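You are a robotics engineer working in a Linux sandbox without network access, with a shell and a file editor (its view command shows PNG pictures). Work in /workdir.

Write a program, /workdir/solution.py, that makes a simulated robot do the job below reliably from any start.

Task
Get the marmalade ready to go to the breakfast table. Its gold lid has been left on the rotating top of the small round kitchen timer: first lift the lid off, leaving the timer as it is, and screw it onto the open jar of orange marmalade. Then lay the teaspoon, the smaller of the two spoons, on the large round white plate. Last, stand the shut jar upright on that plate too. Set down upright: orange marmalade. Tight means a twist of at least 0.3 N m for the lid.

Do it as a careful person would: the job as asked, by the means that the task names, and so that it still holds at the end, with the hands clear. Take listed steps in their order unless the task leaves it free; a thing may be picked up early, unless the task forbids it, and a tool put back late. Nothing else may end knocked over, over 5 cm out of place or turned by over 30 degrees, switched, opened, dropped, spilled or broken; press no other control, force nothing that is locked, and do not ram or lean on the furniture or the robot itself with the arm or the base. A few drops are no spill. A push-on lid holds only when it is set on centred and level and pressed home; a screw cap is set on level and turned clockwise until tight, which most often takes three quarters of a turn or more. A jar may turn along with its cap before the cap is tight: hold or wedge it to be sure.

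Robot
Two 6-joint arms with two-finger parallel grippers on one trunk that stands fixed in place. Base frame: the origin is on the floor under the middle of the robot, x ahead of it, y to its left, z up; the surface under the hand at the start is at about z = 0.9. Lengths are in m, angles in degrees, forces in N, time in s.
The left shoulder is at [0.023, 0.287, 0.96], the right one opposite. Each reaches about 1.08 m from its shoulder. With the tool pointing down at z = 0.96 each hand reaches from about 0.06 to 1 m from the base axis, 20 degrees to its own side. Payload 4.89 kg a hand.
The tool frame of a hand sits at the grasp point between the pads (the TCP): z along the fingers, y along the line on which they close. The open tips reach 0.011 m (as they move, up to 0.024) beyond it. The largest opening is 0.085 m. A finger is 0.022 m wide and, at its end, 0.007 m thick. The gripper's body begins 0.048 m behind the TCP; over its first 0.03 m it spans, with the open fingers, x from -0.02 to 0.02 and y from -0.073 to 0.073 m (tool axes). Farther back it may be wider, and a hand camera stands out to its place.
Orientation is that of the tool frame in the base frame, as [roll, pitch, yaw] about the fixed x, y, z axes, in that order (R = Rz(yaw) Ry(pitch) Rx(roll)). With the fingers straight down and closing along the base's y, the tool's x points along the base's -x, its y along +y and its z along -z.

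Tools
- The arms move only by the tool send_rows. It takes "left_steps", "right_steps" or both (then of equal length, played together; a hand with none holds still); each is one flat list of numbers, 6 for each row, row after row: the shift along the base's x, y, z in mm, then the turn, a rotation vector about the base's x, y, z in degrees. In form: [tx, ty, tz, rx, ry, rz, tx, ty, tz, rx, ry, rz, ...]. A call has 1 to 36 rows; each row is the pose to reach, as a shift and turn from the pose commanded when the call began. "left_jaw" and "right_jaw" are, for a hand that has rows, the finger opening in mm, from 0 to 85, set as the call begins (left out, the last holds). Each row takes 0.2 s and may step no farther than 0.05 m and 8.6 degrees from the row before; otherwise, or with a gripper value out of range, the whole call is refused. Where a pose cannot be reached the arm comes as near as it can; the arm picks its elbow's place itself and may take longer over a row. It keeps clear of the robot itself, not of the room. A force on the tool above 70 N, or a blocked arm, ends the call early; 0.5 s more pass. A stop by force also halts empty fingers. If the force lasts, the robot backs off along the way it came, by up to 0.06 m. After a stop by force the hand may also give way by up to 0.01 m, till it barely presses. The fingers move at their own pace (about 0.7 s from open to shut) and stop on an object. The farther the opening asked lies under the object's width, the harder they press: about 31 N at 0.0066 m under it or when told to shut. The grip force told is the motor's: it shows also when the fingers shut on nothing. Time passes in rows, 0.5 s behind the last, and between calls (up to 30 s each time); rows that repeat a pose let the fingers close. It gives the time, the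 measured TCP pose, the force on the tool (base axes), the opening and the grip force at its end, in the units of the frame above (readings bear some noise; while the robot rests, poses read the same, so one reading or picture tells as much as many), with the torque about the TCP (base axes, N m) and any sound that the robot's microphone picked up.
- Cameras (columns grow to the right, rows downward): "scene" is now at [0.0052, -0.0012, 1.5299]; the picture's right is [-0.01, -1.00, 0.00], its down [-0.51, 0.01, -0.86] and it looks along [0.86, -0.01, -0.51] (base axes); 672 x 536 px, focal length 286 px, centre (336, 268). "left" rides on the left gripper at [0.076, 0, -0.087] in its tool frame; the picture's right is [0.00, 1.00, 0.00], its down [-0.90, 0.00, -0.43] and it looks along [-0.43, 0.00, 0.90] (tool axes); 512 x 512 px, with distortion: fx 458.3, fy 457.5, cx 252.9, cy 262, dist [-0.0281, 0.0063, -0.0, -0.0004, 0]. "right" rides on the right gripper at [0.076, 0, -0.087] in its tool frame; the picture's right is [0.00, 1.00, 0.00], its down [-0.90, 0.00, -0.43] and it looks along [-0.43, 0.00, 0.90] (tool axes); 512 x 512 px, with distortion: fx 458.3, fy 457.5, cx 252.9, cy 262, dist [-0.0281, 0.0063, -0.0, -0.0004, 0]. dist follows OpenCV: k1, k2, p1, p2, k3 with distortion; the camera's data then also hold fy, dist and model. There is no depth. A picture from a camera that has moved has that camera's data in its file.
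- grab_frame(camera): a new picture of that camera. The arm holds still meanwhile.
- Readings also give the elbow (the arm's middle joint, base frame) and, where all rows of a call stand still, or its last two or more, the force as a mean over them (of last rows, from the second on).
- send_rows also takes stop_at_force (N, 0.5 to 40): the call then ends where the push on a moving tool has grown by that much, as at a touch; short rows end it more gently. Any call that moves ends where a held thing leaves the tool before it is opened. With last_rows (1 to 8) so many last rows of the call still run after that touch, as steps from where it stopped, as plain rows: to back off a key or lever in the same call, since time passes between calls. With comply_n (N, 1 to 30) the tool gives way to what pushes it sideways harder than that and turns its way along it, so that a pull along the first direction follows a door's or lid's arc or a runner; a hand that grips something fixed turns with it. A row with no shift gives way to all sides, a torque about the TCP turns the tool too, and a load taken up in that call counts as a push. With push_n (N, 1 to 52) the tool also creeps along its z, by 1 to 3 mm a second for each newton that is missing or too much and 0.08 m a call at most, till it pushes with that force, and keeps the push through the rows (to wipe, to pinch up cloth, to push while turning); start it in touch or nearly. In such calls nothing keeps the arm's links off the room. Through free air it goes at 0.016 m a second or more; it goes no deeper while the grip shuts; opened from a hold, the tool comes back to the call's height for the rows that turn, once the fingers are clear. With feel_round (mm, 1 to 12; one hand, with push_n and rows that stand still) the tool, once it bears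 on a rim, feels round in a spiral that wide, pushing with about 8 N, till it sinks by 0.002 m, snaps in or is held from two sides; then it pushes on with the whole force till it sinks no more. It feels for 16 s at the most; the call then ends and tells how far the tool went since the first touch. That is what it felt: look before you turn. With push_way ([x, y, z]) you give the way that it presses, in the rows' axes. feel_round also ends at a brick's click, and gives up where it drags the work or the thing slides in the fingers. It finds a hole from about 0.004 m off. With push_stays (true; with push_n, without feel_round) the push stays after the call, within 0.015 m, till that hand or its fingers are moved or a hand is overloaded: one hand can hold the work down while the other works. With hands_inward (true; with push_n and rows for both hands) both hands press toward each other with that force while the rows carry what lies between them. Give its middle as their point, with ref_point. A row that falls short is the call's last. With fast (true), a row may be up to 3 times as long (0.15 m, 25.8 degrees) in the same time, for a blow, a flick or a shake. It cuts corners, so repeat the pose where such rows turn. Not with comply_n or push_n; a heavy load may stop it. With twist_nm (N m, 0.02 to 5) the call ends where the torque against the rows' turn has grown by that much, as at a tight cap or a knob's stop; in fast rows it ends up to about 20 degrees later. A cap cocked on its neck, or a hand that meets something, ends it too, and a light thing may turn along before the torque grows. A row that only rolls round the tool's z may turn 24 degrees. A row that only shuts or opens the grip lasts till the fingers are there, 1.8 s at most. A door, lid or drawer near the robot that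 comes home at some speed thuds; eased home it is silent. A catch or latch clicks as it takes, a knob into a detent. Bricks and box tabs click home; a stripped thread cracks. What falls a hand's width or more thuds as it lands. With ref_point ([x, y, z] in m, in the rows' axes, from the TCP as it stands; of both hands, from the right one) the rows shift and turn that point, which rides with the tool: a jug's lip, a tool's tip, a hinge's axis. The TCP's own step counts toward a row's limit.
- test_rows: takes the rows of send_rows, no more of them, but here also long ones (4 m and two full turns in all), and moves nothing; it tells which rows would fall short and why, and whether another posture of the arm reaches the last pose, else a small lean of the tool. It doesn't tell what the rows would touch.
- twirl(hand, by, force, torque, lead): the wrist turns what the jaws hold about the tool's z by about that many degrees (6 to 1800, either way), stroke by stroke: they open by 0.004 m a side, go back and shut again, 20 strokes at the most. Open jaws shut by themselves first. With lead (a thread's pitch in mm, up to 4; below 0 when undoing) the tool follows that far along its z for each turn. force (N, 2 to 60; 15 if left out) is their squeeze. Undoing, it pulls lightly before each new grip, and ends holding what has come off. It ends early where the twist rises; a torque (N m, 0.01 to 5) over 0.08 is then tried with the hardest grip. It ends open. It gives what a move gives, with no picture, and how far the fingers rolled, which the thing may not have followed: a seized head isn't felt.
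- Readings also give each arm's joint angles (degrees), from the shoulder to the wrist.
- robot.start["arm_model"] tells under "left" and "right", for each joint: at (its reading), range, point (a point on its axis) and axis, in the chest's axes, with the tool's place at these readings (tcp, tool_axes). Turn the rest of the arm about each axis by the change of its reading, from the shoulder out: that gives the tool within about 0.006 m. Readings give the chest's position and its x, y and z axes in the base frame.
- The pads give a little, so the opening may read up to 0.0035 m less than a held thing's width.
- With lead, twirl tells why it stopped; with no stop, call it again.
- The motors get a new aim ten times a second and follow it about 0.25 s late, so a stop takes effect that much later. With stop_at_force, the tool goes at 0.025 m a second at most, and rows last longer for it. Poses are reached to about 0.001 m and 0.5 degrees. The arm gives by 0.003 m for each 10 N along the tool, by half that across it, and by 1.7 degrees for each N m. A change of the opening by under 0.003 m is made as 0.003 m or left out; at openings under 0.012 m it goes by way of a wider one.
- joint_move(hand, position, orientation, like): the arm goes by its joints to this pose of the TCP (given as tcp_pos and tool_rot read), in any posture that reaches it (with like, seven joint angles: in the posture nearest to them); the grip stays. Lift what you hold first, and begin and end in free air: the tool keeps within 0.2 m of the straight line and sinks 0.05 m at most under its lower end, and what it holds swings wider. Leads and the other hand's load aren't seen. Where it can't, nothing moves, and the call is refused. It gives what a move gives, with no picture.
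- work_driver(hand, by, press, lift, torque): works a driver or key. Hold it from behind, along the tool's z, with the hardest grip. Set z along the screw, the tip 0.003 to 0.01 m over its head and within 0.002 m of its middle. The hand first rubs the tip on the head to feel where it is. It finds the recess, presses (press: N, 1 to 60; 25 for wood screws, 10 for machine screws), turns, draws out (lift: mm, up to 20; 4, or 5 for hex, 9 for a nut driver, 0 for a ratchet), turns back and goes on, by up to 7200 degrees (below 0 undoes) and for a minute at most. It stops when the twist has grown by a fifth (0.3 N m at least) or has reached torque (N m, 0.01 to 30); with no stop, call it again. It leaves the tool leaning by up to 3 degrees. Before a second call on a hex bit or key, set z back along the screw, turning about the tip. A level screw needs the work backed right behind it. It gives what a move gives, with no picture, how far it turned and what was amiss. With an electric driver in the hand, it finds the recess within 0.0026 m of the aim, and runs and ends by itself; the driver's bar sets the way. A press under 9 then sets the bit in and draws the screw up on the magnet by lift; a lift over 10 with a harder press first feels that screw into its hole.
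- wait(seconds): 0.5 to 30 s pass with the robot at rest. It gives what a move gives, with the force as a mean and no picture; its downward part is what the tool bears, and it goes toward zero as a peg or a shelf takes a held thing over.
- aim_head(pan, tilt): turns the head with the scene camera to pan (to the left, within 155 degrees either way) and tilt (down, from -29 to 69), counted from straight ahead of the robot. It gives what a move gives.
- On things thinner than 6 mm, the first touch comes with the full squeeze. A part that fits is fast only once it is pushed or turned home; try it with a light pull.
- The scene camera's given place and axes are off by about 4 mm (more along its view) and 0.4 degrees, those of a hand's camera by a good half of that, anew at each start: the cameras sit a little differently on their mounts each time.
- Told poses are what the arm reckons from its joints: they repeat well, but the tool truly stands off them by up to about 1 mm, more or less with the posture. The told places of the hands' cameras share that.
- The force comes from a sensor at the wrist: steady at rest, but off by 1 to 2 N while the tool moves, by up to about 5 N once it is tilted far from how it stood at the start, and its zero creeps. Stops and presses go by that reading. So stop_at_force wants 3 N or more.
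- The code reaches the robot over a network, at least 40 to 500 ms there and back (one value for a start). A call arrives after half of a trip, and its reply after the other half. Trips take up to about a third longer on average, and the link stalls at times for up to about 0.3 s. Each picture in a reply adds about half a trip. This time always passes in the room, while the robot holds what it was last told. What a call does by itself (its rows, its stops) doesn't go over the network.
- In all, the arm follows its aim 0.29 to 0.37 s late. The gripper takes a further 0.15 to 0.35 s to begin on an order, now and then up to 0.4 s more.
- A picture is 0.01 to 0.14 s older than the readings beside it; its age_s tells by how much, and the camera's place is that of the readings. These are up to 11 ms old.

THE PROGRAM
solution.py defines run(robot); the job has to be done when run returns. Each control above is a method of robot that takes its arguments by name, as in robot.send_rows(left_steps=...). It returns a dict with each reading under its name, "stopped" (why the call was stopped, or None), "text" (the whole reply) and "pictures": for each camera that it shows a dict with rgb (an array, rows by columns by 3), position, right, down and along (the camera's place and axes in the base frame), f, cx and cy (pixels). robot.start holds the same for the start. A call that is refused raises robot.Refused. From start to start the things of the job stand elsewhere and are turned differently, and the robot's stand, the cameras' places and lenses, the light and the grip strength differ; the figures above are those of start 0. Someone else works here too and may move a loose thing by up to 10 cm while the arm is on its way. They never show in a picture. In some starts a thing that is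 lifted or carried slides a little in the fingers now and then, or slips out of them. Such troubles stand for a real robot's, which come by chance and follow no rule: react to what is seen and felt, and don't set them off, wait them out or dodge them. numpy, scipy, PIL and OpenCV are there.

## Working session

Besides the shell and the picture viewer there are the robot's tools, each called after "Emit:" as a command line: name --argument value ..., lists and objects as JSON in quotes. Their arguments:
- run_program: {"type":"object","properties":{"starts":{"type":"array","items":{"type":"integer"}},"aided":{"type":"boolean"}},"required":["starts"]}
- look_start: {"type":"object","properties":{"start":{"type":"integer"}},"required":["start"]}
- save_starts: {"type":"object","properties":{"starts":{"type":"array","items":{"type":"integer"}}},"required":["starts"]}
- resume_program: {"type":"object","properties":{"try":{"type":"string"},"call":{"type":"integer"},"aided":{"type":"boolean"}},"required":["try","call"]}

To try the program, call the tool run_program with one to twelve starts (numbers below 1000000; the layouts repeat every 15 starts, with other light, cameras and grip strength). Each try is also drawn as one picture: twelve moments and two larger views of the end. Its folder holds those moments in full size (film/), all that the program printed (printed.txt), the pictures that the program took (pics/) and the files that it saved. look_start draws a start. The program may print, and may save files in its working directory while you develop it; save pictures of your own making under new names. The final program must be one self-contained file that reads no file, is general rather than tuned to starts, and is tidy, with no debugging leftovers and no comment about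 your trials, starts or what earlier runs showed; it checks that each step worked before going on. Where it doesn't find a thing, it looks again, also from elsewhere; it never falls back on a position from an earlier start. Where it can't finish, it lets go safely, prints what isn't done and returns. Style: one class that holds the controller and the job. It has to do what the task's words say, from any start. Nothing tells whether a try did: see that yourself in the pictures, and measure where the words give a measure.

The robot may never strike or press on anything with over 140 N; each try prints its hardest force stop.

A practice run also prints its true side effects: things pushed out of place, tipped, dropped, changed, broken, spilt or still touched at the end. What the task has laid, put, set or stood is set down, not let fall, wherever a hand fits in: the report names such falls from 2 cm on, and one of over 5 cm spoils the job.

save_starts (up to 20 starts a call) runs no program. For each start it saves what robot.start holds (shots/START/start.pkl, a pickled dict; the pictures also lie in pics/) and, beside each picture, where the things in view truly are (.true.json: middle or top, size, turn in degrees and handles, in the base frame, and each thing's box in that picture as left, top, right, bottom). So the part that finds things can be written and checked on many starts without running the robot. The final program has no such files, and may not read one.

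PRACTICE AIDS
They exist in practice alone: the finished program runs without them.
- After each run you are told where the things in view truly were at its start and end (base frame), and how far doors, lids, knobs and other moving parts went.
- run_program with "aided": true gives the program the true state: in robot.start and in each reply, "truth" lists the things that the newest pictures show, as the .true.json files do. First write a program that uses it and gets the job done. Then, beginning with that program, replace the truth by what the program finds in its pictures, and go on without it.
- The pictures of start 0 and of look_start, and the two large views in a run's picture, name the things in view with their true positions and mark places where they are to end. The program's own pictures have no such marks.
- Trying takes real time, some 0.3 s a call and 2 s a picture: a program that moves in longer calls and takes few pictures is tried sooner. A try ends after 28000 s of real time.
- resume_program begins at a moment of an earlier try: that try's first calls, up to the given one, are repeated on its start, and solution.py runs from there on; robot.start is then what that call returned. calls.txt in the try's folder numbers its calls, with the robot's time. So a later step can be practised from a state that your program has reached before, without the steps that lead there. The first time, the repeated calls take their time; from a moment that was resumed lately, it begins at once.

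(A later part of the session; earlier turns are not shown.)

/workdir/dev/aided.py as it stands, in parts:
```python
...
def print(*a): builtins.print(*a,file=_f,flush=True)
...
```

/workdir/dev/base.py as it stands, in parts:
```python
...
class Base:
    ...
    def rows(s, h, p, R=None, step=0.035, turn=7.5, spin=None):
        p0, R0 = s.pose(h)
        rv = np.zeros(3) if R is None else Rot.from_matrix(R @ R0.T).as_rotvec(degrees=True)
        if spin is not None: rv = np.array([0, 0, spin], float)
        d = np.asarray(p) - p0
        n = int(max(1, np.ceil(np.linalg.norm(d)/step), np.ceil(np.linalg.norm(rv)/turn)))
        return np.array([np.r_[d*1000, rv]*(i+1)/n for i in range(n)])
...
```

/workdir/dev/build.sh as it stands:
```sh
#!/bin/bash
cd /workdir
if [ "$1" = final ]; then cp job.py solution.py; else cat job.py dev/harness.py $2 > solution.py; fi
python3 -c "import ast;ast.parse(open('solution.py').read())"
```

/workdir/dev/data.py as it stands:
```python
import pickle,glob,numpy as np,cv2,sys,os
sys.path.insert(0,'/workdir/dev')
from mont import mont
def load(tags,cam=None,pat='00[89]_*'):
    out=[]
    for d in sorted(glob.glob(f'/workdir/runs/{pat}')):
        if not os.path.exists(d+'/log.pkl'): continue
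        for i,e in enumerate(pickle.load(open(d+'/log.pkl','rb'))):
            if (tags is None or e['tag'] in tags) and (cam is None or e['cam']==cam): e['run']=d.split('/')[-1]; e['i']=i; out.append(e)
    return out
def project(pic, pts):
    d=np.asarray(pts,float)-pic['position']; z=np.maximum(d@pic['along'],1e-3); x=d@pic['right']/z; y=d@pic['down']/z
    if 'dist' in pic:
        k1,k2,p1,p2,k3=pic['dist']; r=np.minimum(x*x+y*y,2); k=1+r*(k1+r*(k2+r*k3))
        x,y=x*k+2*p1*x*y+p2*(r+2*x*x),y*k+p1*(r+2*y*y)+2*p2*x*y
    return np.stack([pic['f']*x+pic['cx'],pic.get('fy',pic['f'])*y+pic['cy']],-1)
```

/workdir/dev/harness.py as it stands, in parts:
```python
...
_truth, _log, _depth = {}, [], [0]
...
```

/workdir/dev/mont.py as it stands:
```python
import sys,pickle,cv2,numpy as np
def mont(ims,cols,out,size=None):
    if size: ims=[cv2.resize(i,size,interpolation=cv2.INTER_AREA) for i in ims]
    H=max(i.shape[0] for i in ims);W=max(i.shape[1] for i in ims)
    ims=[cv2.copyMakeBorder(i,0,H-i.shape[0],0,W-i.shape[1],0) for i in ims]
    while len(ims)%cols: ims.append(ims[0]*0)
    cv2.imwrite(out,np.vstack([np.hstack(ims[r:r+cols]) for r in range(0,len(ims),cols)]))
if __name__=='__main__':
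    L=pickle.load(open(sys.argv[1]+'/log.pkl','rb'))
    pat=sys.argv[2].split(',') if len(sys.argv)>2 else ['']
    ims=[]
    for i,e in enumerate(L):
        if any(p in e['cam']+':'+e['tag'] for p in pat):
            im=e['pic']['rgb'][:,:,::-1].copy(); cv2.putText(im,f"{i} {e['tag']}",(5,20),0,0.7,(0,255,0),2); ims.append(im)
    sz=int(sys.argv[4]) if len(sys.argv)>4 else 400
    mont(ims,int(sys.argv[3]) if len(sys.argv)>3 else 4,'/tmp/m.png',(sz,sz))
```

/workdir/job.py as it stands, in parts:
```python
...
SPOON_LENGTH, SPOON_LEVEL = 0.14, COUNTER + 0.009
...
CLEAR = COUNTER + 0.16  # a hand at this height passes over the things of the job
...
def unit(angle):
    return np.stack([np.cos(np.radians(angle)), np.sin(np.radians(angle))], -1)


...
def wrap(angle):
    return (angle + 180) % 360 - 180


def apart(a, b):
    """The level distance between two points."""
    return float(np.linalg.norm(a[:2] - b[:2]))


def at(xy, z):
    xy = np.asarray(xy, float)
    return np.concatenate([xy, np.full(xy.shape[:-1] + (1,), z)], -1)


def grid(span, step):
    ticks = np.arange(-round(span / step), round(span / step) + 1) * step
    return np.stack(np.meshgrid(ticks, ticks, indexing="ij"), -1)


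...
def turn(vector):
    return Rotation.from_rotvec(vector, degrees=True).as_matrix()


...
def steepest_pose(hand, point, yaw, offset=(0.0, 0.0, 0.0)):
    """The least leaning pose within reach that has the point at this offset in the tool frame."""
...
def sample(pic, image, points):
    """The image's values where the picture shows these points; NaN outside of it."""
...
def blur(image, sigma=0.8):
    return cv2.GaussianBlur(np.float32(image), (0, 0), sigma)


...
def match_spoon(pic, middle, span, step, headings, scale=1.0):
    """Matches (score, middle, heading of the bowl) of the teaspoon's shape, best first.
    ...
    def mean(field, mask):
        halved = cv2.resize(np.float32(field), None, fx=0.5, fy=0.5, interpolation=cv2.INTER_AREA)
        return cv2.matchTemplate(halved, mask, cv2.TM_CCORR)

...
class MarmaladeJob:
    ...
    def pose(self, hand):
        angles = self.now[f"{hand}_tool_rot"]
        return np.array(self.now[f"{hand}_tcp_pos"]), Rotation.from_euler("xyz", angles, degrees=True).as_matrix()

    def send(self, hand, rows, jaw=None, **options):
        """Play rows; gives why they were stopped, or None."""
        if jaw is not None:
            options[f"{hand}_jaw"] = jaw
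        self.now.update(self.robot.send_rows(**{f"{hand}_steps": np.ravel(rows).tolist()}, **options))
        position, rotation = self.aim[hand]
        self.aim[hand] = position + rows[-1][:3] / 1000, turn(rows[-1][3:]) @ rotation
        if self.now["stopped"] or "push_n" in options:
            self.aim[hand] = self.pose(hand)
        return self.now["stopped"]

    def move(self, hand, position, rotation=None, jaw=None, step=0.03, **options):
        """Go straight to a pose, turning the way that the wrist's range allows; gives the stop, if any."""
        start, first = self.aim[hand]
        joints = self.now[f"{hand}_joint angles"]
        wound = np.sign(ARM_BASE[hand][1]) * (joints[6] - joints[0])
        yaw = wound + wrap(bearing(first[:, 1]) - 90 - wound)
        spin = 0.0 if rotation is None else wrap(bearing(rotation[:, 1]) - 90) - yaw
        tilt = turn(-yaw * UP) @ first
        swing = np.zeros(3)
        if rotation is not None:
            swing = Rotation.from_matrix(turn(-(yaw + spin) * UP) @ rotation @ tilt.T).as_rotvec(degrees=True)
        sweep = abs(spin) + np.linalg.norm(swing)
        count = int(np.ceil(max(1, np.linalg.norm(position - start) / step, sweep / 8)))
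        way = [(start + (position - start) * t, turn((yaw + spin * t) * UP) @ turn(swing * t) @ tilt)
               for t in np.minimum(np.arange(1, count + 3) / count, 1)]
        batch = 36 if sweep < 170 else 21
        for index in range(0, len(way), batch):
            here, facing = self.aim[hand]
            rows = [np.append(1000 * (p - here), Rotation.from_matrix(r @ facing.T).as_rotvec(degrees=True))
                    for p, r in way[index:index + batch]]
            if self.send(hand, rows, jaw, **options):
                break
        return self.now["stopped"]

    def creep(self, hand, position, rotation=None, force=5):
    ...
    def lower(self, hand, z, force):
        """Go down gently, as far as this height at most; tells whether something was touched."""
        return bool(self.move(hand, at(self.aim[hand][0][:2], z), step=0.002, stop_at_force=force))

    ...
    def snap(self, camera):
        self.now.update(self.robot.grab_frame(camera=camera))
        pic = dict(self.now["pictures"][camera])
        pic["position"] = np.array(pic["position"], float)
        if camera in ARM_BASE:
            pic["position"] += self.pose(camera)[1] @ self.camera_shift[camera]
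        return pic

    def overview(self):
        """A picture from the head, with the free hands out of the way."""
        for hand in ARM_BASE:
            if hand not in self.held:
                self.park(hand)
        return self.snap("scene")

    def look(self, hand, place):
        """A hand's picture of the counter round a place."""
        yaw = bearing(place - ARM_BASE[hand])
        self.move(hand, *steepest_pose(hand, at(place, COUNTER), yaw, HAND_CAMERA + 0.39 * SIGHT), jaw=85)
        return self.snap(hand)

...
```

View /tmp/m.png

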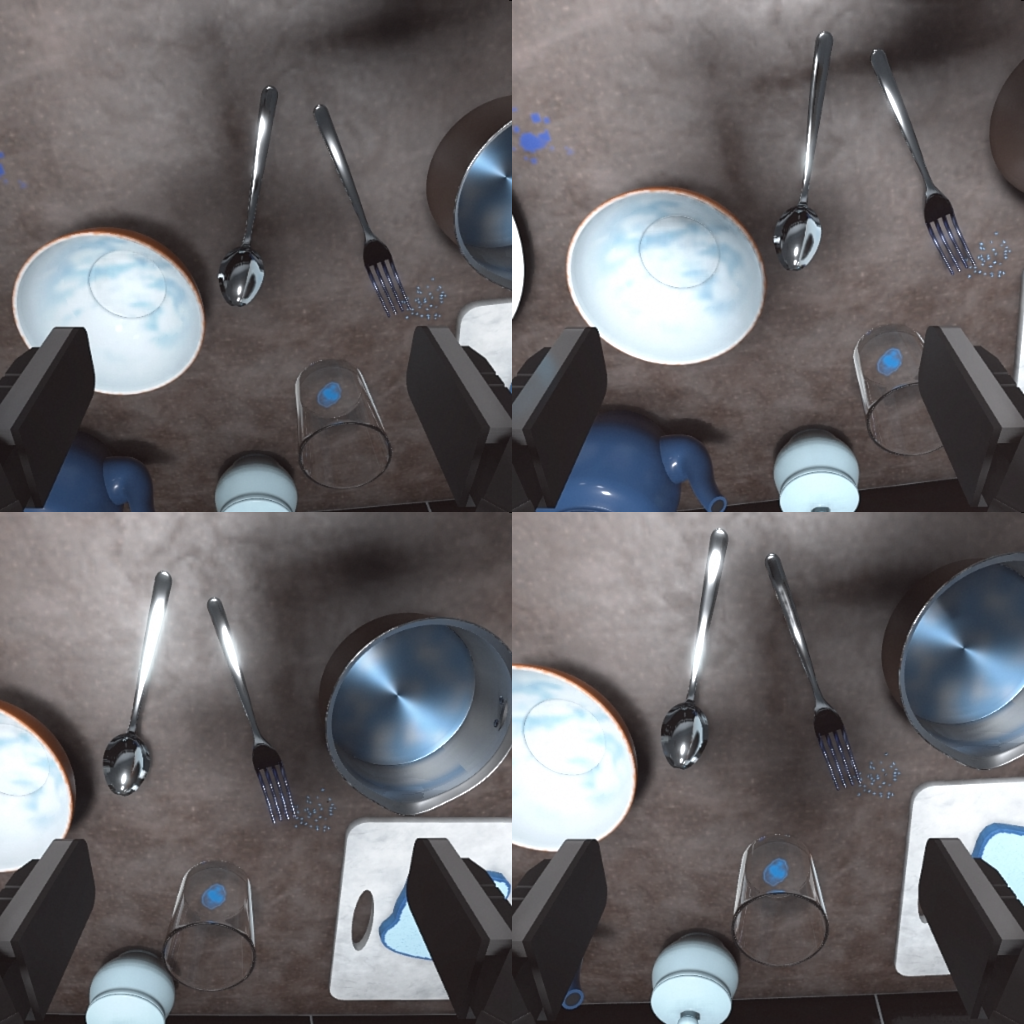

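```bash
cd /workdir; cat > dev/e_gap.py <<'E'
import sys; sys.path.insert(0,'/workdir/dev'); sys.path.insert(0,'/workdir')
from data import *
import job, numpy as np
from multiprocessing import Pool
def f(e):
    pic=dict(e['pic']); pic['position']=np.array(pic['position'])
    t=e['truth'].get('teaspoon')
    c=np.array(t['centre'][:2])
    m=job.match_spoon(pic,c,0.03,0.003,range(0,360,5))[0]
    s=job.match_spoon(pic,m[1],0.008,0.0012,m[2]+np.arange(-4,5))[0]
    l=job.match_spoon(pic,m[1],0.03,0.0016,m[2]+np.arange(-4,5,2),1.35)[0]
    return e['run'],e['tag'],round(s[0],2),round(l[0],2),round(1000*job.apart(s[1],c))
if __name__=='__main__':
    E=load(['survey','sphover','platespoon','final'])
    with Pool(2) as p:
        for r in p.map(f,E): print(r)
E
OMP_NUM_THREADS=1 python3 dev/e_gap.py
```

```text
('008_start1', 'survey', 1.03, 0.45, 8)
('008_start1', 'sphover', 1.3, 0.41, 5)
('008_start1', 'sphover', 0.97, 0.6, 6)
('008_start1', 'platespoon', 0.99, 0.86, 3)
('008_start1', 'platespoon', 1.14, 0.6, 3)
('008_start1', 'final', 1.16, 0.59, 3)
('008_start1', 'final', 0.52, 0.35, 31)
('009_start10', 'survey', 0.77, 0.51, 6)
('009_start10', 'sphover', 1.05, 0.32, 4)
('009_start10', 'sphover', 1.0, 0.44, 6)
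('009_start10', 'platespoon', 1.0, 0.91, 5)
('009_start10', 'platespoon', 1.35, 0.75, 0)
('009_start10', 'final', 1.33, 0.77, 0)
('009_start10', 'final', 0.64, 0.22, 3)
('009_start11', 'survey', 1.04, 0.5, 3)
('009_start11', 'sphover', 1.04, 0.32, 3)
('009_start11', 'sphover', 0.9, 0.56, 4)
('009_start11', 'platespoon', 1.08, 0.85, 2)
('009_start11', 'platespoon', 1.21, 0.64, 0)
('009_start11', 'final', 1.2, 0.67, 0)
('009_start11', 'final', 1.06, 0.65, 10)
('009_start12', 'survey', 1.13, 0.54, 2)
('009_start12', 'sphover', 1.21, 0.46, 3)
('009_start12', 'platespoon', 1.06, 0.87, 2)
('009_start12', 'platespoon', 1.3, 0.89, 5)
('009_start12', 'final', 1.36, 0.95, 5)
('009_start12', 'final', 1.04, 0.67, 17)
('009_start14', 'survey', 0.84, 0.53, 3)
('009_start14', 'sphover', 1.04, 0.28, 4)
('009_start14', 'sphover', 1.06, 0.47, 3)
('009_start14', 'sphover', 0.93, 0.45, 5)
('009_start14', 'platespoon', 1.06, 0.63, 1)
('009_start14', 'platespoon', 1.07, 0.77, 4)
('009_start14', 'final', 1.04, 0.78, 4)
('009_start14', 'final', 0.72, 0.61, 12)
('009_start2', 'survey', 1.08, 0.42, 5)
('009_start2', 'sphover', 1.18, 0.38, 6)
('009_start2', 'sphover', 0.9, 0.75, 6)
('009_start2', 'platespoon', 0.97, 1.0, 2)
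('009_start2', 'platespoon', 1.38, 0.88, 4)
('009_start2', 'final', 1.4, 0.9, 4)
('009_start2', 'final', 0.49, 0.2, 26)
('009_start3', 'survey', 1.35, 0.54, 4)
('009_start3', 'sphover', 1.3, 0.35, 4)
('009_start3', 'platespoon', 0.96, 0.86, 7)
('009_start3', 'platespoon', 1.23, 0.82, 5)
('009_start3', 'final', 1.05, 0.83, 7)
('009_start3', 'final', 0.37, 0.26, 13)
('009_start4', 'survey', 0.67, 0.31, 2)
('009_start4', 'sphover', 0.93, 0.3, 6)
('009_start4', 'platespoon', 1.01, 0.82, 5)
('009_start4', 'platespoon', 1.29, 0.69, 7)
('009_start4', 'final', 1.3, 0.72, 7)
('009_start4', 'final', 0.79, 0.33, 16)
('009_start5', 'survey', 0.68, 0.32, 8)
('009_start5', 'platespoon', 0.31, 0.11, 4)
('009_start5', 'final', 0.3, 0.07, 3)
('009_start5', 'final', 0.78, 0.38, 3)
('009_start6', 'survey', 0.79, 0.38, 4)
('009_start6', 'sphover', 1.05, 0.28, 5)
('009_start6', 'sphover', 0.71, 0.6, 1)
('009_start6', 'platespoon', 0.89, 0.88, 3)
('009_start6', 'platespoon', 1.26, 0.7, 3)
('009_start6', 'final', -0.01, -0.08, 49)
('009_start6', 'final', 0.82, 0.56, 8)
('009_start7', 'survey', 1.13, 0.32, 2)
('009_start7', 'sphover', 1.32, 0.29, 2)
('009_start7', 'platespoon', 1.07, 0.9, 2)
('009_start7', 'platespoon', 1.33, 0.88, 5)
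('009_start7', 'final', 1.47, 0.95, 5)
('009_start7', 'final', 0.86, 0.74, 21)
('009_start8', 'survey', 0.8, 0.43, 1)
('009_start8', 'sphover', 1.17, 0.37, 2)
('009_start8', 'platespoon', 1.12, 0.85, 1)
('009_start8', 'platespoon', 1.26, 0.76, 3)
('009_start8', 'final', 1.31, 0.79, 2)
('009_start8', 'final', 0.84, 0.33, 4)
('009_start9', 'survey', 1.03, 0.49, 4)
('009_start9', 'sphover', 1.15, 0.27, 5)
('009_start9', 'platespoon', 0.92, 0.91, 1)
('009_start9', 'platespoon', 1.05, 0.61, 3)
('009_start9', 'final', 1.09, 0.62, 3)
('009_start9', 'final', 1.05, 0.54, 4)
```

```bash
cd /workdir; python3 - <<'E'
s=open('job.py').read()
old='''        """Play rows; gives why they were stopped, or None."""
        if jaw is not None:
            options[f"{hand}_jaw"] = jaw
        self.now.update(self.robot.send_rows(**{f"{hand}_steps": np.ravel(rows).tolist()}, **options))
        position, rotation = self.aim[hand]
        self.aim[hand] = position + rows[-1][:3] / 1000, turn(rows[-1][3:]) @ rotation
        if self.now["stopped"] or "push_n" in options:
            self.aim[hand] = self.pose(hand)
        return self.now["stopped"]
'''
new='''        """Play rows; tells whether they were stopped or fell short."""
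        if jaw is not None:
            options[f"{hand}_jaw"] = jaw
        self.now.update(self.robot.send_rows(**{f"{hand}_steps": np.ravel(rows).tolist()}, **options))
        position, rotation = self.aim[hand]
        self.aim[hand] = position + rows[-1][:3] / 1000, turn(rows[-1][3:]) @ rotation
        halted = bool(self.now["stopped"]) or "short by" in self.now["text"]
        if halted or "push_n" in options:
            self.aim[hand] = self.pose(hand)
        return halted
'''
assert old in s; s=s.replace(old,new)
old='''            if self.send(hand, rows, jaw, **options):
                break
        return self.now["stopped"]
'''
new='''            if self.send(hand, rows, jaw, **options):
                return True
        return False
'''
assert old in s; s=s.replace(old,new)
s=s.replace('turning the way that the wrist\'s range allows; gives the stop, if any."""','turning the way that the wrist allows; tells whether it was halted."""')
s=s.replace("return bool(self.move(hand, at(self.aim[hand][0][:2], z), step=0.002, stop_at_force=force))","return self.move(hand, at(self.aim[hand][0][:2], z), step=0.002, stop_at_force=force)")
open('job.py','w').write(s)
E
cat > dev/x2.py <<'E'
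def _main(robot):
    j = MarmaladeJob(robot); j.now.update(robot.aim_head(pan=0, tilt=42)); j.overview()
    j.look('left', np.array([0.72, 0.36])); 
    for n in ('spoon', 'fork'):
        if n not in _truth: continue
        c = np.array(_truth[n]['centre'][:2])
        for d in ((0, 0), (0.03, -0.04), (-0.04, -0.07)):
            j.look('left', c + d)
        yaw = wrap(_truth[n]['yaw'])
        j.move('left', *steepest_pose('left', at(c, SPOON_LEVEL), yaw, [0, 0, CLEAR - SPOON_LEVEL])); j.snap('left')
E
dev/build.sh dev dev/x2.py
```

```text
(no output)
```

Emit:
run_program --starts '[13,2,7,9,11,4]' --aided true

```text
start 13: the program ran to its end; ended at 25 s after 22 calls; force stops 0; side effects: none; picture: runs/012_start13/film.png
truly, at the start (base frame, m): orange marmalade jar middle [0.51, 0.019, 0.951], turned 31.0 degrees; teaspoon middle [0.598, -0.178, 0.907], turned -168.0 degrees; dinner plate middle [0.8, 0.01, 0.912], turned -90.0 degrees; kitchen timer middle [0.65, 0.244, 0.917], turned -118.0 degrees; lid middle [0.65, 0.244, 0.964], turned -118.0 degrees; dial middle [0.65, 0.244, 0.948], turned to 0.0 degrees (shut 0.0, open 355.0); cereal bowl middle [0.865, 0.265, 0.934], turned -90.0 degrees; spoon middle [0.805, 0.385, 0.909], turned -16.0 degrees; cutlery drawer middle [0.659, 0.2, 0.754], slid to 0.0 (shut 0.0, open 0.4)
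truly, at the end (base frame, m): orange marmalade jar middle [0.51, 0.019, 0.951], turned 31.0 degrees; teaspoon middle [0.598, -0.178, 0.907], turned -168.0 degrees; dinner plate middle [0.8, 0.01, 0.912], turned -90.0 degrees; kitchen timer middle [0.65, 0.244, 0.917], turned -118.0 degrees; fork middle [0.825, 0.475, 0.911], turned 18.0 degrees; spoon middle [0.805, 0.385, 0.909], turned -16.0 degrees; milk pan middle [0.81, 0.67, 0.949], turned 90.0 degrees; used juice glass middle [1.01, 0.44, 0.946], turned -90.0 degrees; cereal bowl middle [0.865, 0.265, 0.934], turned -90.0 degrees; lid middle [0.65, 0.244, 0.964], turned -118.0 degrees; dial middle [0.65, 0.244, 0.948], turned to 0.0 degrees (shut 0.0, open 355.0); slice of bread middle [1.029, 0.67, 0.918]; sugar bowl lid middle [1.125, 0.35, 0.976], turned -90.0 degrees; sugar bowl middle [1.125, 0.35, 0.932], turned -90.0 degrees; tumbler middle [0.65, -0.52, 0.946], turned -90.0 degrees; plastic board middle [1.045, 0.735, 0.905], turned -90.0 degrees
truly, parts that move: dial turns from 0 (shut) to 355 (open) degrees: 0 at the start, 0 to 0 on the way, 0 at the end; cutlery drawer slides from 0 (shut) to 400 (open) mm: 0 at the start, 0 to 0 on the way, 0 at the end

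start 2: the program ran to its end; ended at 32 s after 22 calls; force stops 0; side effects: none; picture: runs/012_start2/film.png
truly, at the start (base frame, m): orange marmalade jar middle [0.576, -0.028, 0.951], turned -76.0 degrees; teaspoon middle [0.632, -0.275, 0.907], turned -179.0 degrees; dinner plate middle [0.85, 0.01, 0.912], turned -90.0 degrees; kitchen timer middle [0.709, 0.227, 0.917], turned 62.0 degrees; lid middle [0.709, 0.227, 0.964], turned 62.0 degrees; dial middle [0.709, 0.227, 0.948], turned to 0.0 degrees (shut 0.0, open 355.0); mug middle [0.84, -0.32, 0.947], turned -125.0 degrees; tumbler middle [0.7, -0.52, 0.946], turned -90.0 degrees
truly, at the end (base frame, m): orange marmalade jar middle [0.576, -0.028, 0.951], turned -76.0 degrees; teaspoon middle [0.632, -0.275, 0.907], turned -179.0 degrees; dinner plate middle [0.85, 0.01, 0.912], turned -90.0 degrees; kitchen timer middle [0.709, 0.227, 0.917], turned 62.0 degrees; fork middle [0.875, 0.475, 0.911], turned 18.0 degrees; spoon middle [0.855, 0.385, 0.909], turned -16.0 degrees; milk pan middle [0.86, 0.67, 0.949], turned 90.0 degrees; used juice glass middle [1.06, 0.44, 0.946], turned -90.0 degrees; cereal bowl middle [0.915, 0.265, 0.934], turned -90.0 degrees; lid middle [0.709, 0.227, 0.964], turned 62.0 degrees; slice of bread middle [1.079, 0.67, 0.918]; dial middle [0.709, 0.227, 0.948], turned to 0.0 degrees (shut 0.0, open 355.0); sugar bowl lid middle [1.175, 0.35, 0.976], turned -90.0 degrees; sugar bowl middle [1.175, 0.35, 0.932], turned -90.0 degrees; plastic board middle [1.095, 0.735, 0.905], turned -90.0 degrees; tumbler middle [0.7, -0.52, 0.946], turned -90.0 degrees
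truly, parts that move: dial turns from 0 (shut) to 355 (open) degrees: 0 at the start, 0 to 0 on the way, 0 at the end; cutlery drawer slides from 0 (shut) to 400 (open) mm: 0 at the start, 0 to 0 on the way, 0 at the end

start 7: the program ran to its end; ended at 26 s after 22 calls; force stops 0; side effects: none; picture: runs/012_start7/film.png
truly, at the start (base frame, m): orange marmalade jar middle [0.471, 0.079, 0.951], turned 73.0 degrees; teaspoon middle [0.481, -0.085, 0.907], turned 40.0 degrees; dinner plate middle [0.717, -0.017, 0.912], turned 87.0 degrees; kitchen timer middle [0.609, 0.324, 0.917], turned 60.0 degrees; lid middle [0.609, 0.324, 0.964], turned 60.0 degrees; dial middle [0.609, 0.324, 0.948], turned to 0.0 degrees (shut 0.0, open 355.0); mug middle [0.74, -0.27, 0.947], turned -125.0 degrees; spoon middle [0.755, 0.435, 0.909], turned -16.0 degrees; cereal bowl middle [0.815, 0.315, 0.934], turned -90.0 degrees; tumbler middle [0.6, -0.47, 0.946], turned -90.0 degrees; fork middle [0.775, 0.525, 0.911], turned 18.0 degrees; cutlery drawer middle [0.609, 0.25, 0.754], slid to 0.0 (shut 0.0, open 0.4)
truly, at the end (base frame, m): orange marmalade jar middle [0.471, 0.079, 0.951], turned 73.0 degrees; teaspoon middle [0.481, -0.085, 0.907], turned 40.0 degrees; dinner plate middle [0.717, -0.017, 0.912], turned 87.0 degrees; kitchen timer middle [0.609, 0.324, 0.917], turned 60.0 degrees; fork middle [0.775, 0.525, 0.911], turned 18.0 degrees; spoon middle [0.755, 0.435, 0.909], turned -16.0 degrees; milk pan middle [0.76, 0.72, 0.949], turned 90.0 degrees; used juice glass middle [0.96, 0.49, 0.946], turned -90.0 degrees; cereal bowl middle [0.815, 0.315, 0.934], turned -90.0 degrees; lid middle [0.609, 0.324, 0.964], turned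 60.0 degrees; dial middle [0.609, 0.324, 0.948], turned to 0.0 degrees (shut 0.0, open 355.0); tumbler middle [0.6, -0.47, 0.946], turned -90.0 degrees; slice of bread middle [0.979, 0.72, 0.918]; sugar bowl lid middle [1.075, 0.4, 0.976], turned -90.0 degrees; sugar bowl middle [1.075, 0.4, 0.932], turned -90.0 degrees; plastic board middle [0.995, 0.785, 0.905], turned -90.0 degrees
truly, parts that move: dial turns from 0 (shut) to 355 (open) degrees: 0 at the start, 0 to 0 on the way, 0 at the end; cutlery drawer slides from 0 (shut) to 400 (open) mm: 0 at the start, 0 to 0 on the way, 0 at the end

start 9: the program ran to its end; ended at 25 s after 22 calls; force stops 0; side effects: none; picture: runs/012_start9/film.png
truly, at the start (base frame, m): orange marmalade jar middle [0.545, 0.013, 0.951], turned -72.0 degrees; teaspoon middle [0.538, -0.17, 0.907], turned -80.0 degrees; dinner plate middle [0.788, -0.048, 0.912], turned 5.0 degrees; kitchen timer middle [0.68, 0.225, 0.917], turned 75.0 degrees; lid middle [0.68, 0.225, 0.964], turned 75.0 degrees; dial middle [0.68, 0.225, 0.948], turned to 0.0 degrees (shut 0.0, open 355.0); mug middle [0.79, -0.32, 0.947], turned -125.0 degrees; tumbler middle [0.65, -0.52, 0.946], turned -90.0 degrees; cutlery drawer middle [0.659, 0.2, 0.754], slid to 0.0 (shut 0.0, open 0.4); cereal bowl middle [0.865, 0.265, 0.934], turned -90.0 degrees; dish brush middle [0.78, -0.55, 0.92], turned -82.0 degrees; spoon middle [0.805, 0.385, 0.909], turned -16.0 degrees; kettle switch middle [0.953, -0.276, 0.938], turned to 0.0 degrees (shut 0.0, open 14.0); mug middle [0.95, -0.418, 0.947], turned -90.0 degrees
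truly, at the end (base frame, m): orange marmalade jar middle [0.545, 0.013, 0.951], turned -72.0 degrees; teaspoon middle [0.538, -0.17, 0.907], turned -80.0 degrees; dinner plate middle [0.788, -0.048, 0.912], turned 5.0 degrees; kitchen timer middle [0.68, 0.225, 0.917], turned 75.0 degrees; fork middle [0.825, 0.475, 0.911], turned 18.0 degrees; spoon middle [0.805, 0.385, 0.909], turned -16.0 degrees; milk pan middle [0.81, 0.67, 0.949], turned 90.0 degrees; used juice glass middle [1.01, 0.44, 0.946], turned -90.0 degrees; cereal bowl middle [0.865, 0.265, 0.934], turned -90.0 degrees; lid middle [0.68, 0.225, 0.964], turned 75.0 degrees; dial middle [0.68, 0.225, 0.948], turned to 0.0 degrees (shut 0.0, open 355.0); slice of bread middle [1.029, 0.67, 0.918]; sugar bowl lid middle [1.125, 0.35, 0.976], turned -90.0 degrees; sugar bowl middle [1.125, 0.35, 0.932], turned -90.0 degrees; tumbler middle [0.65, -0.52, 0.946], turned -90.0 degrees; plastic board middle [1.045, 0.735, 0.905], turned -90.0 degrees
truly, parts that move: dial turns from 0 (shut) to 355 (open) degrees: 0 at the start, 0 to 0 on the way, 0 at the end; cutlery drawer slides from 0 (shut) to 400 (open) mm: 0 at the start, 0 to 0 on the way, 0 at the end; kettle switch turns from 0 (shut) to 14 (open) degrees: 0 at the start, 0 to 0 on the way, 0 at the end

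start 11: the program ran to its end; ended at 28 s after 22 calls; force stops 0; side effects: none; picture: runs/012_start11/film.png
truly, at the start (base frame, m): orange marmalade jar middle [0.577, 0.009, 0.951], turned -8.0 degrees; teaspoon middle [0.556, -0.243, 0.907], turned 75.0 degrees; dinner plate middle [0.8, 0.01, 0.912], turned -90.0 degrees; kitchen timer middle [0.493, 0.21, 0.917], turned -141.0 degrees; lid middle [0.493, 0.21, 0.964], turned -141.0 degrees; dial middle [0.493, 0.21, 0.948], turned to 0.0 degrees (shut 0.0, open 355.0); mug middle [0.79, -0.32, 0.947], turned -125.0 degrees; tumbler middle [0.65, -0.52, 0.946], turned -90.0 degrees; cereal bowl middle [0.865, 0.265, 0.934], turned -90.0 degrees; kettle switch middle [0.953, -0.276, 0.938], turned to 0.0 degrees (shut 0.0, open 14.0)
truly, at the end (base frame, m): orange marmalade jar middle [0.577, 0.009, 0.951], turned -8.0 degrees; teaspoon middle [0.556, -0.243, 0.907], turned 75.0 degrees; dinner plate middle [0.8, 0.01, 0.912], turned -90.0 degrees; kitchen timer middle [0.493, 0.21, 0.917], turned -141.0 degrees; fork middle [0.825, 0.475, 0.911], turned 18.0 degrees; spoon middle [0.805, 0.385, 0.909], turned -16.0 degrees; milk pan middle [0.81, 0.67, 0.949], turned 90.0 degrees; used juice glass middle [1.01, 0.44, 0.946], turned -90.0 degrees; cereal bowl middle [0.865, 0.265, 0.934], turned -90.0 degrees; slice of bread middle [1.029, 0.67, 0.918]; sugar bowl lid middle [1.125, 0.35, 0.976], turned -90.0 degrees; sugar bowl middle [1.125, 0.35, 0.932], turned -90.0 degrees; tumbler middle [0.65, -0.52, 0.946], turned -90.0 degrees; plastic board middle [1.045, 0.735, 0.905], turned -90.0 degrees; teapot lid middle [1.081, 0.146, 1.029], turned -78.0 degrees; teapot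 middle [1.08, 0.15, 0.959], turned -78.0 degrees
truly, parts that move: dial turns from 0 (shut) to 355 (open) degrees: 0 at the start, 0 to 0 on the way, 0 at the end; kettle switch turns from 0 (shut) to 14 (open) degrees: 0 at the start, 0 to 0 on the way, 0 at the end; cutlery drawer slides from 0 (shut) to 400 (open) mm: 0 at the start, 0 to 0 on the way, 0 at the end

start 4: the program ran to its end; ended at 26 s after 22 calls; force stops 0; side effects: none; picture: runs/012_start4/film.png
truly, at the start (base frame, m): orange marmalade jar middle [0.594, -0.023, 0.951], turned 14.0 degrees; teaspoon middle [0.57, -0.265, 0.907], turned 134.0 degrees; dinner plate middle [0.85, -0.04, 0.912], turned -90.0 degrees; kitchen timer middle [0.675, 0.235, 0.917], turned 143.0 degrees; lid middle [0.675, 0.235, 0.964], turned 143.0 degrees; dial middle [0.675, 0.235, 0.948], turned to 0.0 degrees (shut 0.0, open 355.0); cereal bowl middle [0.915, 0.215, 0.934], turned -90.0 degrees; cutlery drawer middle [0.709, 0.15, 0.754], slid to 0.0 (shut 0.0, open 0.4); spoon middle [0.855, 0.335, 0.909], turned -16.0 degrees
truly, at the end (base frame, m): orange marmalade jar middle [0.594, -0.023, 0.951], turned 14.0 degrees; teaspoon middle [0.57, -0.265, 0.907], turned 134.0 degrees; dinner plate middle [0.85, -0.04, 0.912], turned -90.0 degrees; kitchen timer middle [0.675, 0.235, 0.917], turned 143.0 degrees; fork middle [0.875, 0.425, 0.911], turned 18.0 degrees; spoon middle [0.855, 0.335, 0.909], turned -16.0 degrees; milk pan middle [0.86, 0.62, 0.949], turned 90.0 degrees; used juice glass middle [1.06, 0.39, 0.946], turned -90.0 degrees; cereal bowl middle [0.915, 0.215, 0.934], turned -90.0 degrees; lid middle [0.675, 0.235, 0.964], turned 143.0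 degrees; dial middle [0.675, 0.235, 0.948], turned to 0.0 degrees (shut 0.0, open 355.0); slice of bread middle [1.079, 0.62, 0.918]; sugar bowl lid middle [1.175, 0.3, 0.976], turned -90.0 degrees; sugar bowl middle [1.175, 0.3, 0.932], turned -90.0 degrees; plastic board middle [1.095, 0.685, 0.905], turned -90.0 degrees; tumbler middle [0.7, -0.57, 0.946], turned -90.0 degrees
truly, parts that move: dial turns from 0 (shut) to 355 (open) degrees: 0 at the start, 0 to 0 on the way, 0 at the end; cutlery drawer slides from 0 (shut) to 400 (open) mm: 0 at the start, 0 to 0 on the way, 0 at the end
```

```bash
cd /workdir; cat > dev/e_gap.py <<'E'
import sys; sys.path.insert(0,'/workdir/dev'); sys.path.insert(0,'/workdir')
from data import *
import job, numpy as np, pickle
from multiprocessing import Pool
def f(a):
    e,n=a
    pic=dict(e['pic']); pic['position']=np.array(pic['position'])
    t=e['truth'].get(n)
    if t is None: return None
    c=np.array(t['centre'][:2])
    m=job.match_spoon(pic,c,0.036,0.003,range(0,360,5))[0]
    s=job.match_spoon(pic,m[1],0.008,0.0012,m[2]+np.arange(-4,5))[0]
    l=job.match_spoon(pic,m[1],0.03,0.0016,m[2]+np.arange(-4,5,2),1.35)[0]
    return dict(run=e['run'],tag=e['tag'],name=n,s=s,l=l[0],err=round(1000*job.apart(s[1],c)),pic=pic,cam=e['cam'])
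if __name__=='__main__':
    E=[(e,'teaspoon') for e in load(['survey','sphover','platespoon','final','scene'])]
    F=load(None,pat='012_*')+load(None,pat='011_*')[:5]
    E+=[(e,n) for e in F for n in ('spoon','fork')]
    with Pool(2) as p: R=[r for r in p.map(f,E) if r and r['s'][0]>0.5]
    pickle.dump(R,open('/tmp/R.pkl','wb'))
    for r in R:
        if r['name']!='teaspoon': print(r['run'],r['cam'],r['name'],round(r['s'][0],2),round(r['l'],2),r['err'])
E
OMP_NUM_THREADS=1 python3 dev/e_gap.py
```

```text
012_start11 left fork 0.52 0.84 10
012_start11 left fork 0.81 0.74 5
012_start11 left fork 0.89 0.78 5
012_start11 left spoon 0.63 0.39 35
012_start11 left fork 0.56 0.83 7
012_start11 left fork 0.77 0.51 5
012_start13 left fork 0.78 0.74 7
012_start13 left fork 0.89 0.83 7
012_start13 left spoon 0.68 0.4 36
012_start13 left fork 0.55 0.84 10
012_start13 left fork 0.77 0.44 7
012_start13 left spoon 0.54 0.39 36
012_start13 left fork 0.64 0.6 7
012_start2 left fork 0.58 0.76 20
012_start2 left fork 0.9 0.84 6
012_start2 left fork 0.93 0.89 6
012_start2 left spoon 0.66 0.39 34
012_start2 left fork 0.59 0.91 9
012_start2 left fork 0.84 0.58 6
012_start2 left fork 0.54 0.62 4
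012_start2 left fork 0.68 0.57 5
012_start4 left fork 0.51 0.8 13
012_start4 left fork 0.82 0.77 9
012_start4 left fork 0.86 0.84 8
012_start4 left spoon 0.68 0.35 38
012_start4 left fork 0.51 0.9 10
012_start4 left fork 0.73 0.33 6
012_start4 left spoon 0.55 0.44 41
012_start4 left fork 0.57 0.49 5
012_start7 left spoon 0.8 0.51 34
012_start7 left fork 0.57 0.91 5
012_start7 left fork 0.79 0.74 6
012_start7 left fork 0.84 0.9 6
012_start7 left spoon 0.76 0.47 29
012_start7 left fork 0.58 0.87 5
012_start7 left fork 0.75 0.59 6
012_start7 left fork 0.61 0.64 4
012_start9 left fork 0.75 0.67 5
012_start9 left fork 0.77 0.67 1
012_start9 left fork 0.68 0.41 5
011_start5 scene fork 0.75 0.46 36
011_start5 left fork 0.83 0.77 7
011_start5 left fork 0.8 0.76 6
```

```bash
cd /workdir; cat > dev/e_over.py <<'E'
import sys; sys.path.insert(0,'/workdir/dev'); sys.path.insert(0,'/workdir')
from data import *
from job import *
import pickle
R=pickle.load(open('/tmp/R.pkl','rb'))
def overhang(pic, middle, heading):
    step=0.0006
    u,v=np.moveaxis(grid(0.1,step)[:,120:-120],-1,0)
    pixel = np.linalg.norm(at(middle, SPOON_LEVEL) - pic["position"]) / pic["f"]
    flat=sample(pic,blur(np.log(pic['rgb'].mean(2)+20),0.7),at(middle+np.stack([u,v],-1)@unit(np.array([heading,heading+90])),SPOON_LEVEL))
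    along,across=(np.nan_to_num(np.minimum(abs(s)*2*max(pixel,0.001)/step,0.35)) for s in np.gradient(flat))
    e=np.maximum(across-along/2,0)
    out=[]
    for side,w in ((-1,0.007),(1,0.012)):
        zone=abs(u*side-0.083)<0.008
        a=e[zone&(abs(v)<w)].mean(); b=e[zone&(abs(v)>w+0.003)].mean()
        out.append(np.log((a+0.03)/(b+0.03)))
    return out, flat
ims={'teaspoon':[],'fork':[],'spoon':[]}
for n in ims:
    rows=[]
    for r in R:
        if r['name']!=n or r['s'][0]<0.6: continue
        o,flat=overhang(r['pic'],r['s'][1],r['s'][2])
        rows.append((round(max(o),2),round(o[0],2),round(o[1],2),round(r['s'][0],2),r['run'][-7:],r['tag'][:8],r['cam'],r['err']))
        ims[n].append((max(o),np.uint8(np.clip((np.nan_to_num(flat)-3)*100,0,255))))
    rows.sort()
    print(n,len(rows)); 
    for x in (rows[-10:] if n=='teaspoon' else rows[:10]): print('  ',*x)
a=[i for _,i in sorted(ims['teaspoon'],key=lambda t:-t[0])[:14]]; b=[i for _,i in sorted(ims['fork'],key=lambda t:t[0])[:8]]+[i for _,i in sorted(ims['spoon'],key=lambda t:t[0])[:6]]
cv2.imwrite('/tmp/m.png',np.vstack([np.hstack(a),np.hstack(b)]))
E
python3 dev/e_over.py
```

```text
teaspoon 89
   0.28 0.28 -0.06 1.0 start10 sphover right 6
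   0.33 0.33 -0.03 1.06 start14 sphover right 3
   0.37 -0.19 0.37 0.81 start11 scene scene 10
   0.4 0.4 -0.03 0.71 _start6 sphover right 1
   0.43 0.43 0.22 1.04 start12 final scene 17
   0.46 0.46 0.16 1.17 start12 scene scene 9
   0.53 0.53 0.04 0.97 _start1 sphover right 6
   0.62 0.62 -0.04 0.9 _start2 sphover right 6
   0.71 0.71 0.08 0.86 _start7 final scene 21
   0.8 0.8 0.02 0.9 start11 sphover right 4
fork 24
   -0.02 -0.02 -0.24 0.75 _start5 overview scene 36
   0.93 0.88 0.93 0.75 _start9 look<_ma left 5
   0.95 0.6 0.95 0.68 _start2 look<_ma left 5
   0.97 0.97 0.65 0.93 _start2 look<_ma left 6
   1.0 1.0 0.95 0.82 _start4 look<_ma left 9
   1.02 0.99 1.02 0.78 start13 look<_ma left 7
   1.03 1.03 1.03 0.83 _start5 look<_ma left 7
   1.05 0.7 1.05 0.64 start13 look<_ma left 7
   1.09 1.09 0.87 0.86 _start4 look<_ma left 8
   1.1 0.44 1.1 0.77 _start9 look<_ma left 1
spoon 6
   0.12 -0.2 0.12 0.76 _start7 look<_ma left 29
   0.15 -0.08 0.15 0.68 start13 look<_ma left 36
   0.15 -0.02 0.15 0.68 _start4 look<_ma left 38
   0.16 -0.17 0.16 0.8 _start7 look<_ma left 34
   0.19 0.1 0.19 0.63 start11 look<_ma left 35
   0.22 0.15 0.22 0.66 _start2 look<_ma left 34
```

View /tmp/m.png

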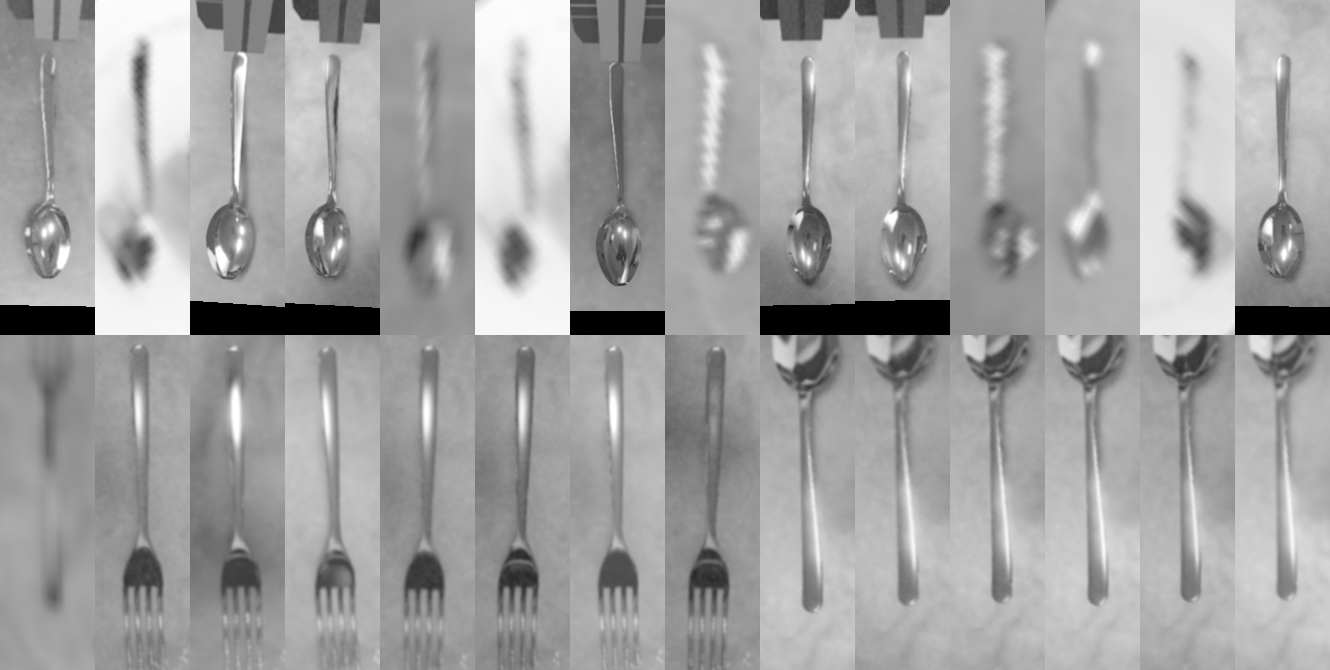

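```bash
cd /workdir; cat > dev/e_over.py <<'E'
import sys; sys.path.insert(0,'/workdir/dev'); sys.path.insert(0,'/workdir')
from data import *
from job import *
import pickle
R=pickle.load(open('/tmp/R.pkl','rb'))
def proportions(pic, middle, heading):
    offsets=grid(0.095,0.0006)
    u,v=offsets[...,0],abs(offsets[...,1])
    flat=sample(pic,blur(np.log(pic['rgb'].mean(2)+20),0.7),at(middle+offsets@unit(np.array([heading,heading+90])),SPOON_LEVEL))
    e=np.nan_to_num(np.minimum(abs(np.gradient(flat)[1])*3.3,0.35))+0.03
    def stands_out(along, least, most):
        zone=abs(u-along)<0.008
        return np.log(e[zone&(v>=least)&(v<most)].mean()/e[zone&(abs(v-0.023)<0.005)].mean())
    return stands_out(-0.084,0,0.007), stands_out(0.084,0,0.012), stands_out(0.046,0.009,0.015)
for n in ('teaspoon','fork','spoon'):
    rows=[]
    for r in R:
        if r['name']!=n or r['s'][0]<0.55 or r['cam']=='scene': continue
        o=proportions(r['pic'],r['s'][1],r['s'][2])
        rows.append((*np.round(o,2),round(r['s'][0],2),r['run'][-7:],r['tag'][:8],r['cam'],r['err']))
    print(n,len(rows))
    if n=='teaspoon':
        for k,s in ((0,-1),(1,-1),(2,1)):
            for x in sorted(rows,key=lambda x:s*x[k])[:8]: print('  ',k,*x)
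    else:
        for x in rows: print('  ',*x[:4])
E
python3 dev/e_over.py
```

```text
teaspoon 67
   0 0.74 -0.03 1.3 1.0 start10 sphover right 6
   0 0.55 0.05 1.44 0.9 start11 sphover right 4
   0 0.52 0.07 1.55 0.93 start14 sphover right 5
   0 0.52 -0.03 1.54 0.71 _start6 sphover right 1
   0 0.44 0.04 1.28 1.06 start14 sphover right 3
   0 0.39 0.04 1.08 0.97 _start1 sphover right 6
   0 0.2 0.0 1.17 0.9 _start2 sphover right 6
   0 0.15 -0.06 1.41 1.04 start11 sphover right 3
   1 0.01 0.18 1.11 0.93 _start4 sphover right 6
   1 0.01 0.15 1.32 1.04 start14 final left 4
   1 -1.0 0.14 0.86 0.77 start10 survey right 6
   1 -0.01 0.13 1.32 1.07 start14 platespo left 4
   1 0.04 0.1 1.31 1.01 _start4 platespo right 5
   1 -0.02 0.1 1.26 0.92 _start9 platespo right 1
   1 0.02 0.09 1.43 0.89 _start6 platespo right 3
   1 0.07 0.08 1.5 1.3 _start4 final left 7
   2 -0.02 -0.78 0.72 0.67 _start4 survey right 2
   2 -1.0 0.14 0.86 0.77 start10 survey right 6
   2 0.01 -0.04 0.87 0.79 _start6 survey right 4
   2 -0.06 -0.04 0.9 1.03 _start1 survey right 8
   2 0.1 0.02 0.9 1.04 start11 survey right 3
   2 -0.1 0.06 0.9 0.8 _start8 survey right 1
   2 -0.51 -0.11 1.0 0.68 _start5 survey right 8
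   2 -0.11 -0.02 1.04 0.84 start14 survey right 3
fork 30
   1.08 1.01 1.61 0.81
   0.67 1.11 1.58 0.89
   1.24 0.77 1.44 0.56
   0.96 1.52 1.39 0.77
   0.97 1.02 1.4 0.78
   0.46 1.12 1.54 0.89
   1.26 0.68 1.26 0.55
   0.87 1.47 1.28 0.77
   0.75 1.04 1.42 0.64
   0.5 1.27 0.89 0.58
   1.24 0.98 1.7 0.9
   1.08 0.84 1.72 0.93
   1.4 0.7 1.54 0.59
   1.02 1.59 1.61 0.84
   0.64 0.96 1.45 0.68
   1.0 0.92 1.54 0.82
   1.07 0.86 1.67 0.86
   0.67 1.55 1.46 0.73
   0.87 1.07 1.29 0.57
   1.13 0.56 1.48 0.57
   1.05 1.12 1.65 0.79
   0.93 1.13 1.65 0.84
   1.23 0.01 1.36 0.58
   0.95 1.67 1.38 0.75
   0.98 1.13 1.59 0.61
   0.85 0.84 1.57 0.75
   0.38 0.92 1.56 0.77
   0.77 1.4 1.13 0.68
   1.08 0.98 1.65 0.83
   0.76 1.19 1.71 0.8
spoon 7
   0.65 0.2 0.22 0.63
   0.64 0.14 0.44 0.68
   0.8 0.19 0.45 0.66
   0.56 0.14 0.64 0.68
   0.72 0.2 -0.03 0.55
   0.37 0.15 0.62 0.8
   0.33 0.18 0.59 0.76
```

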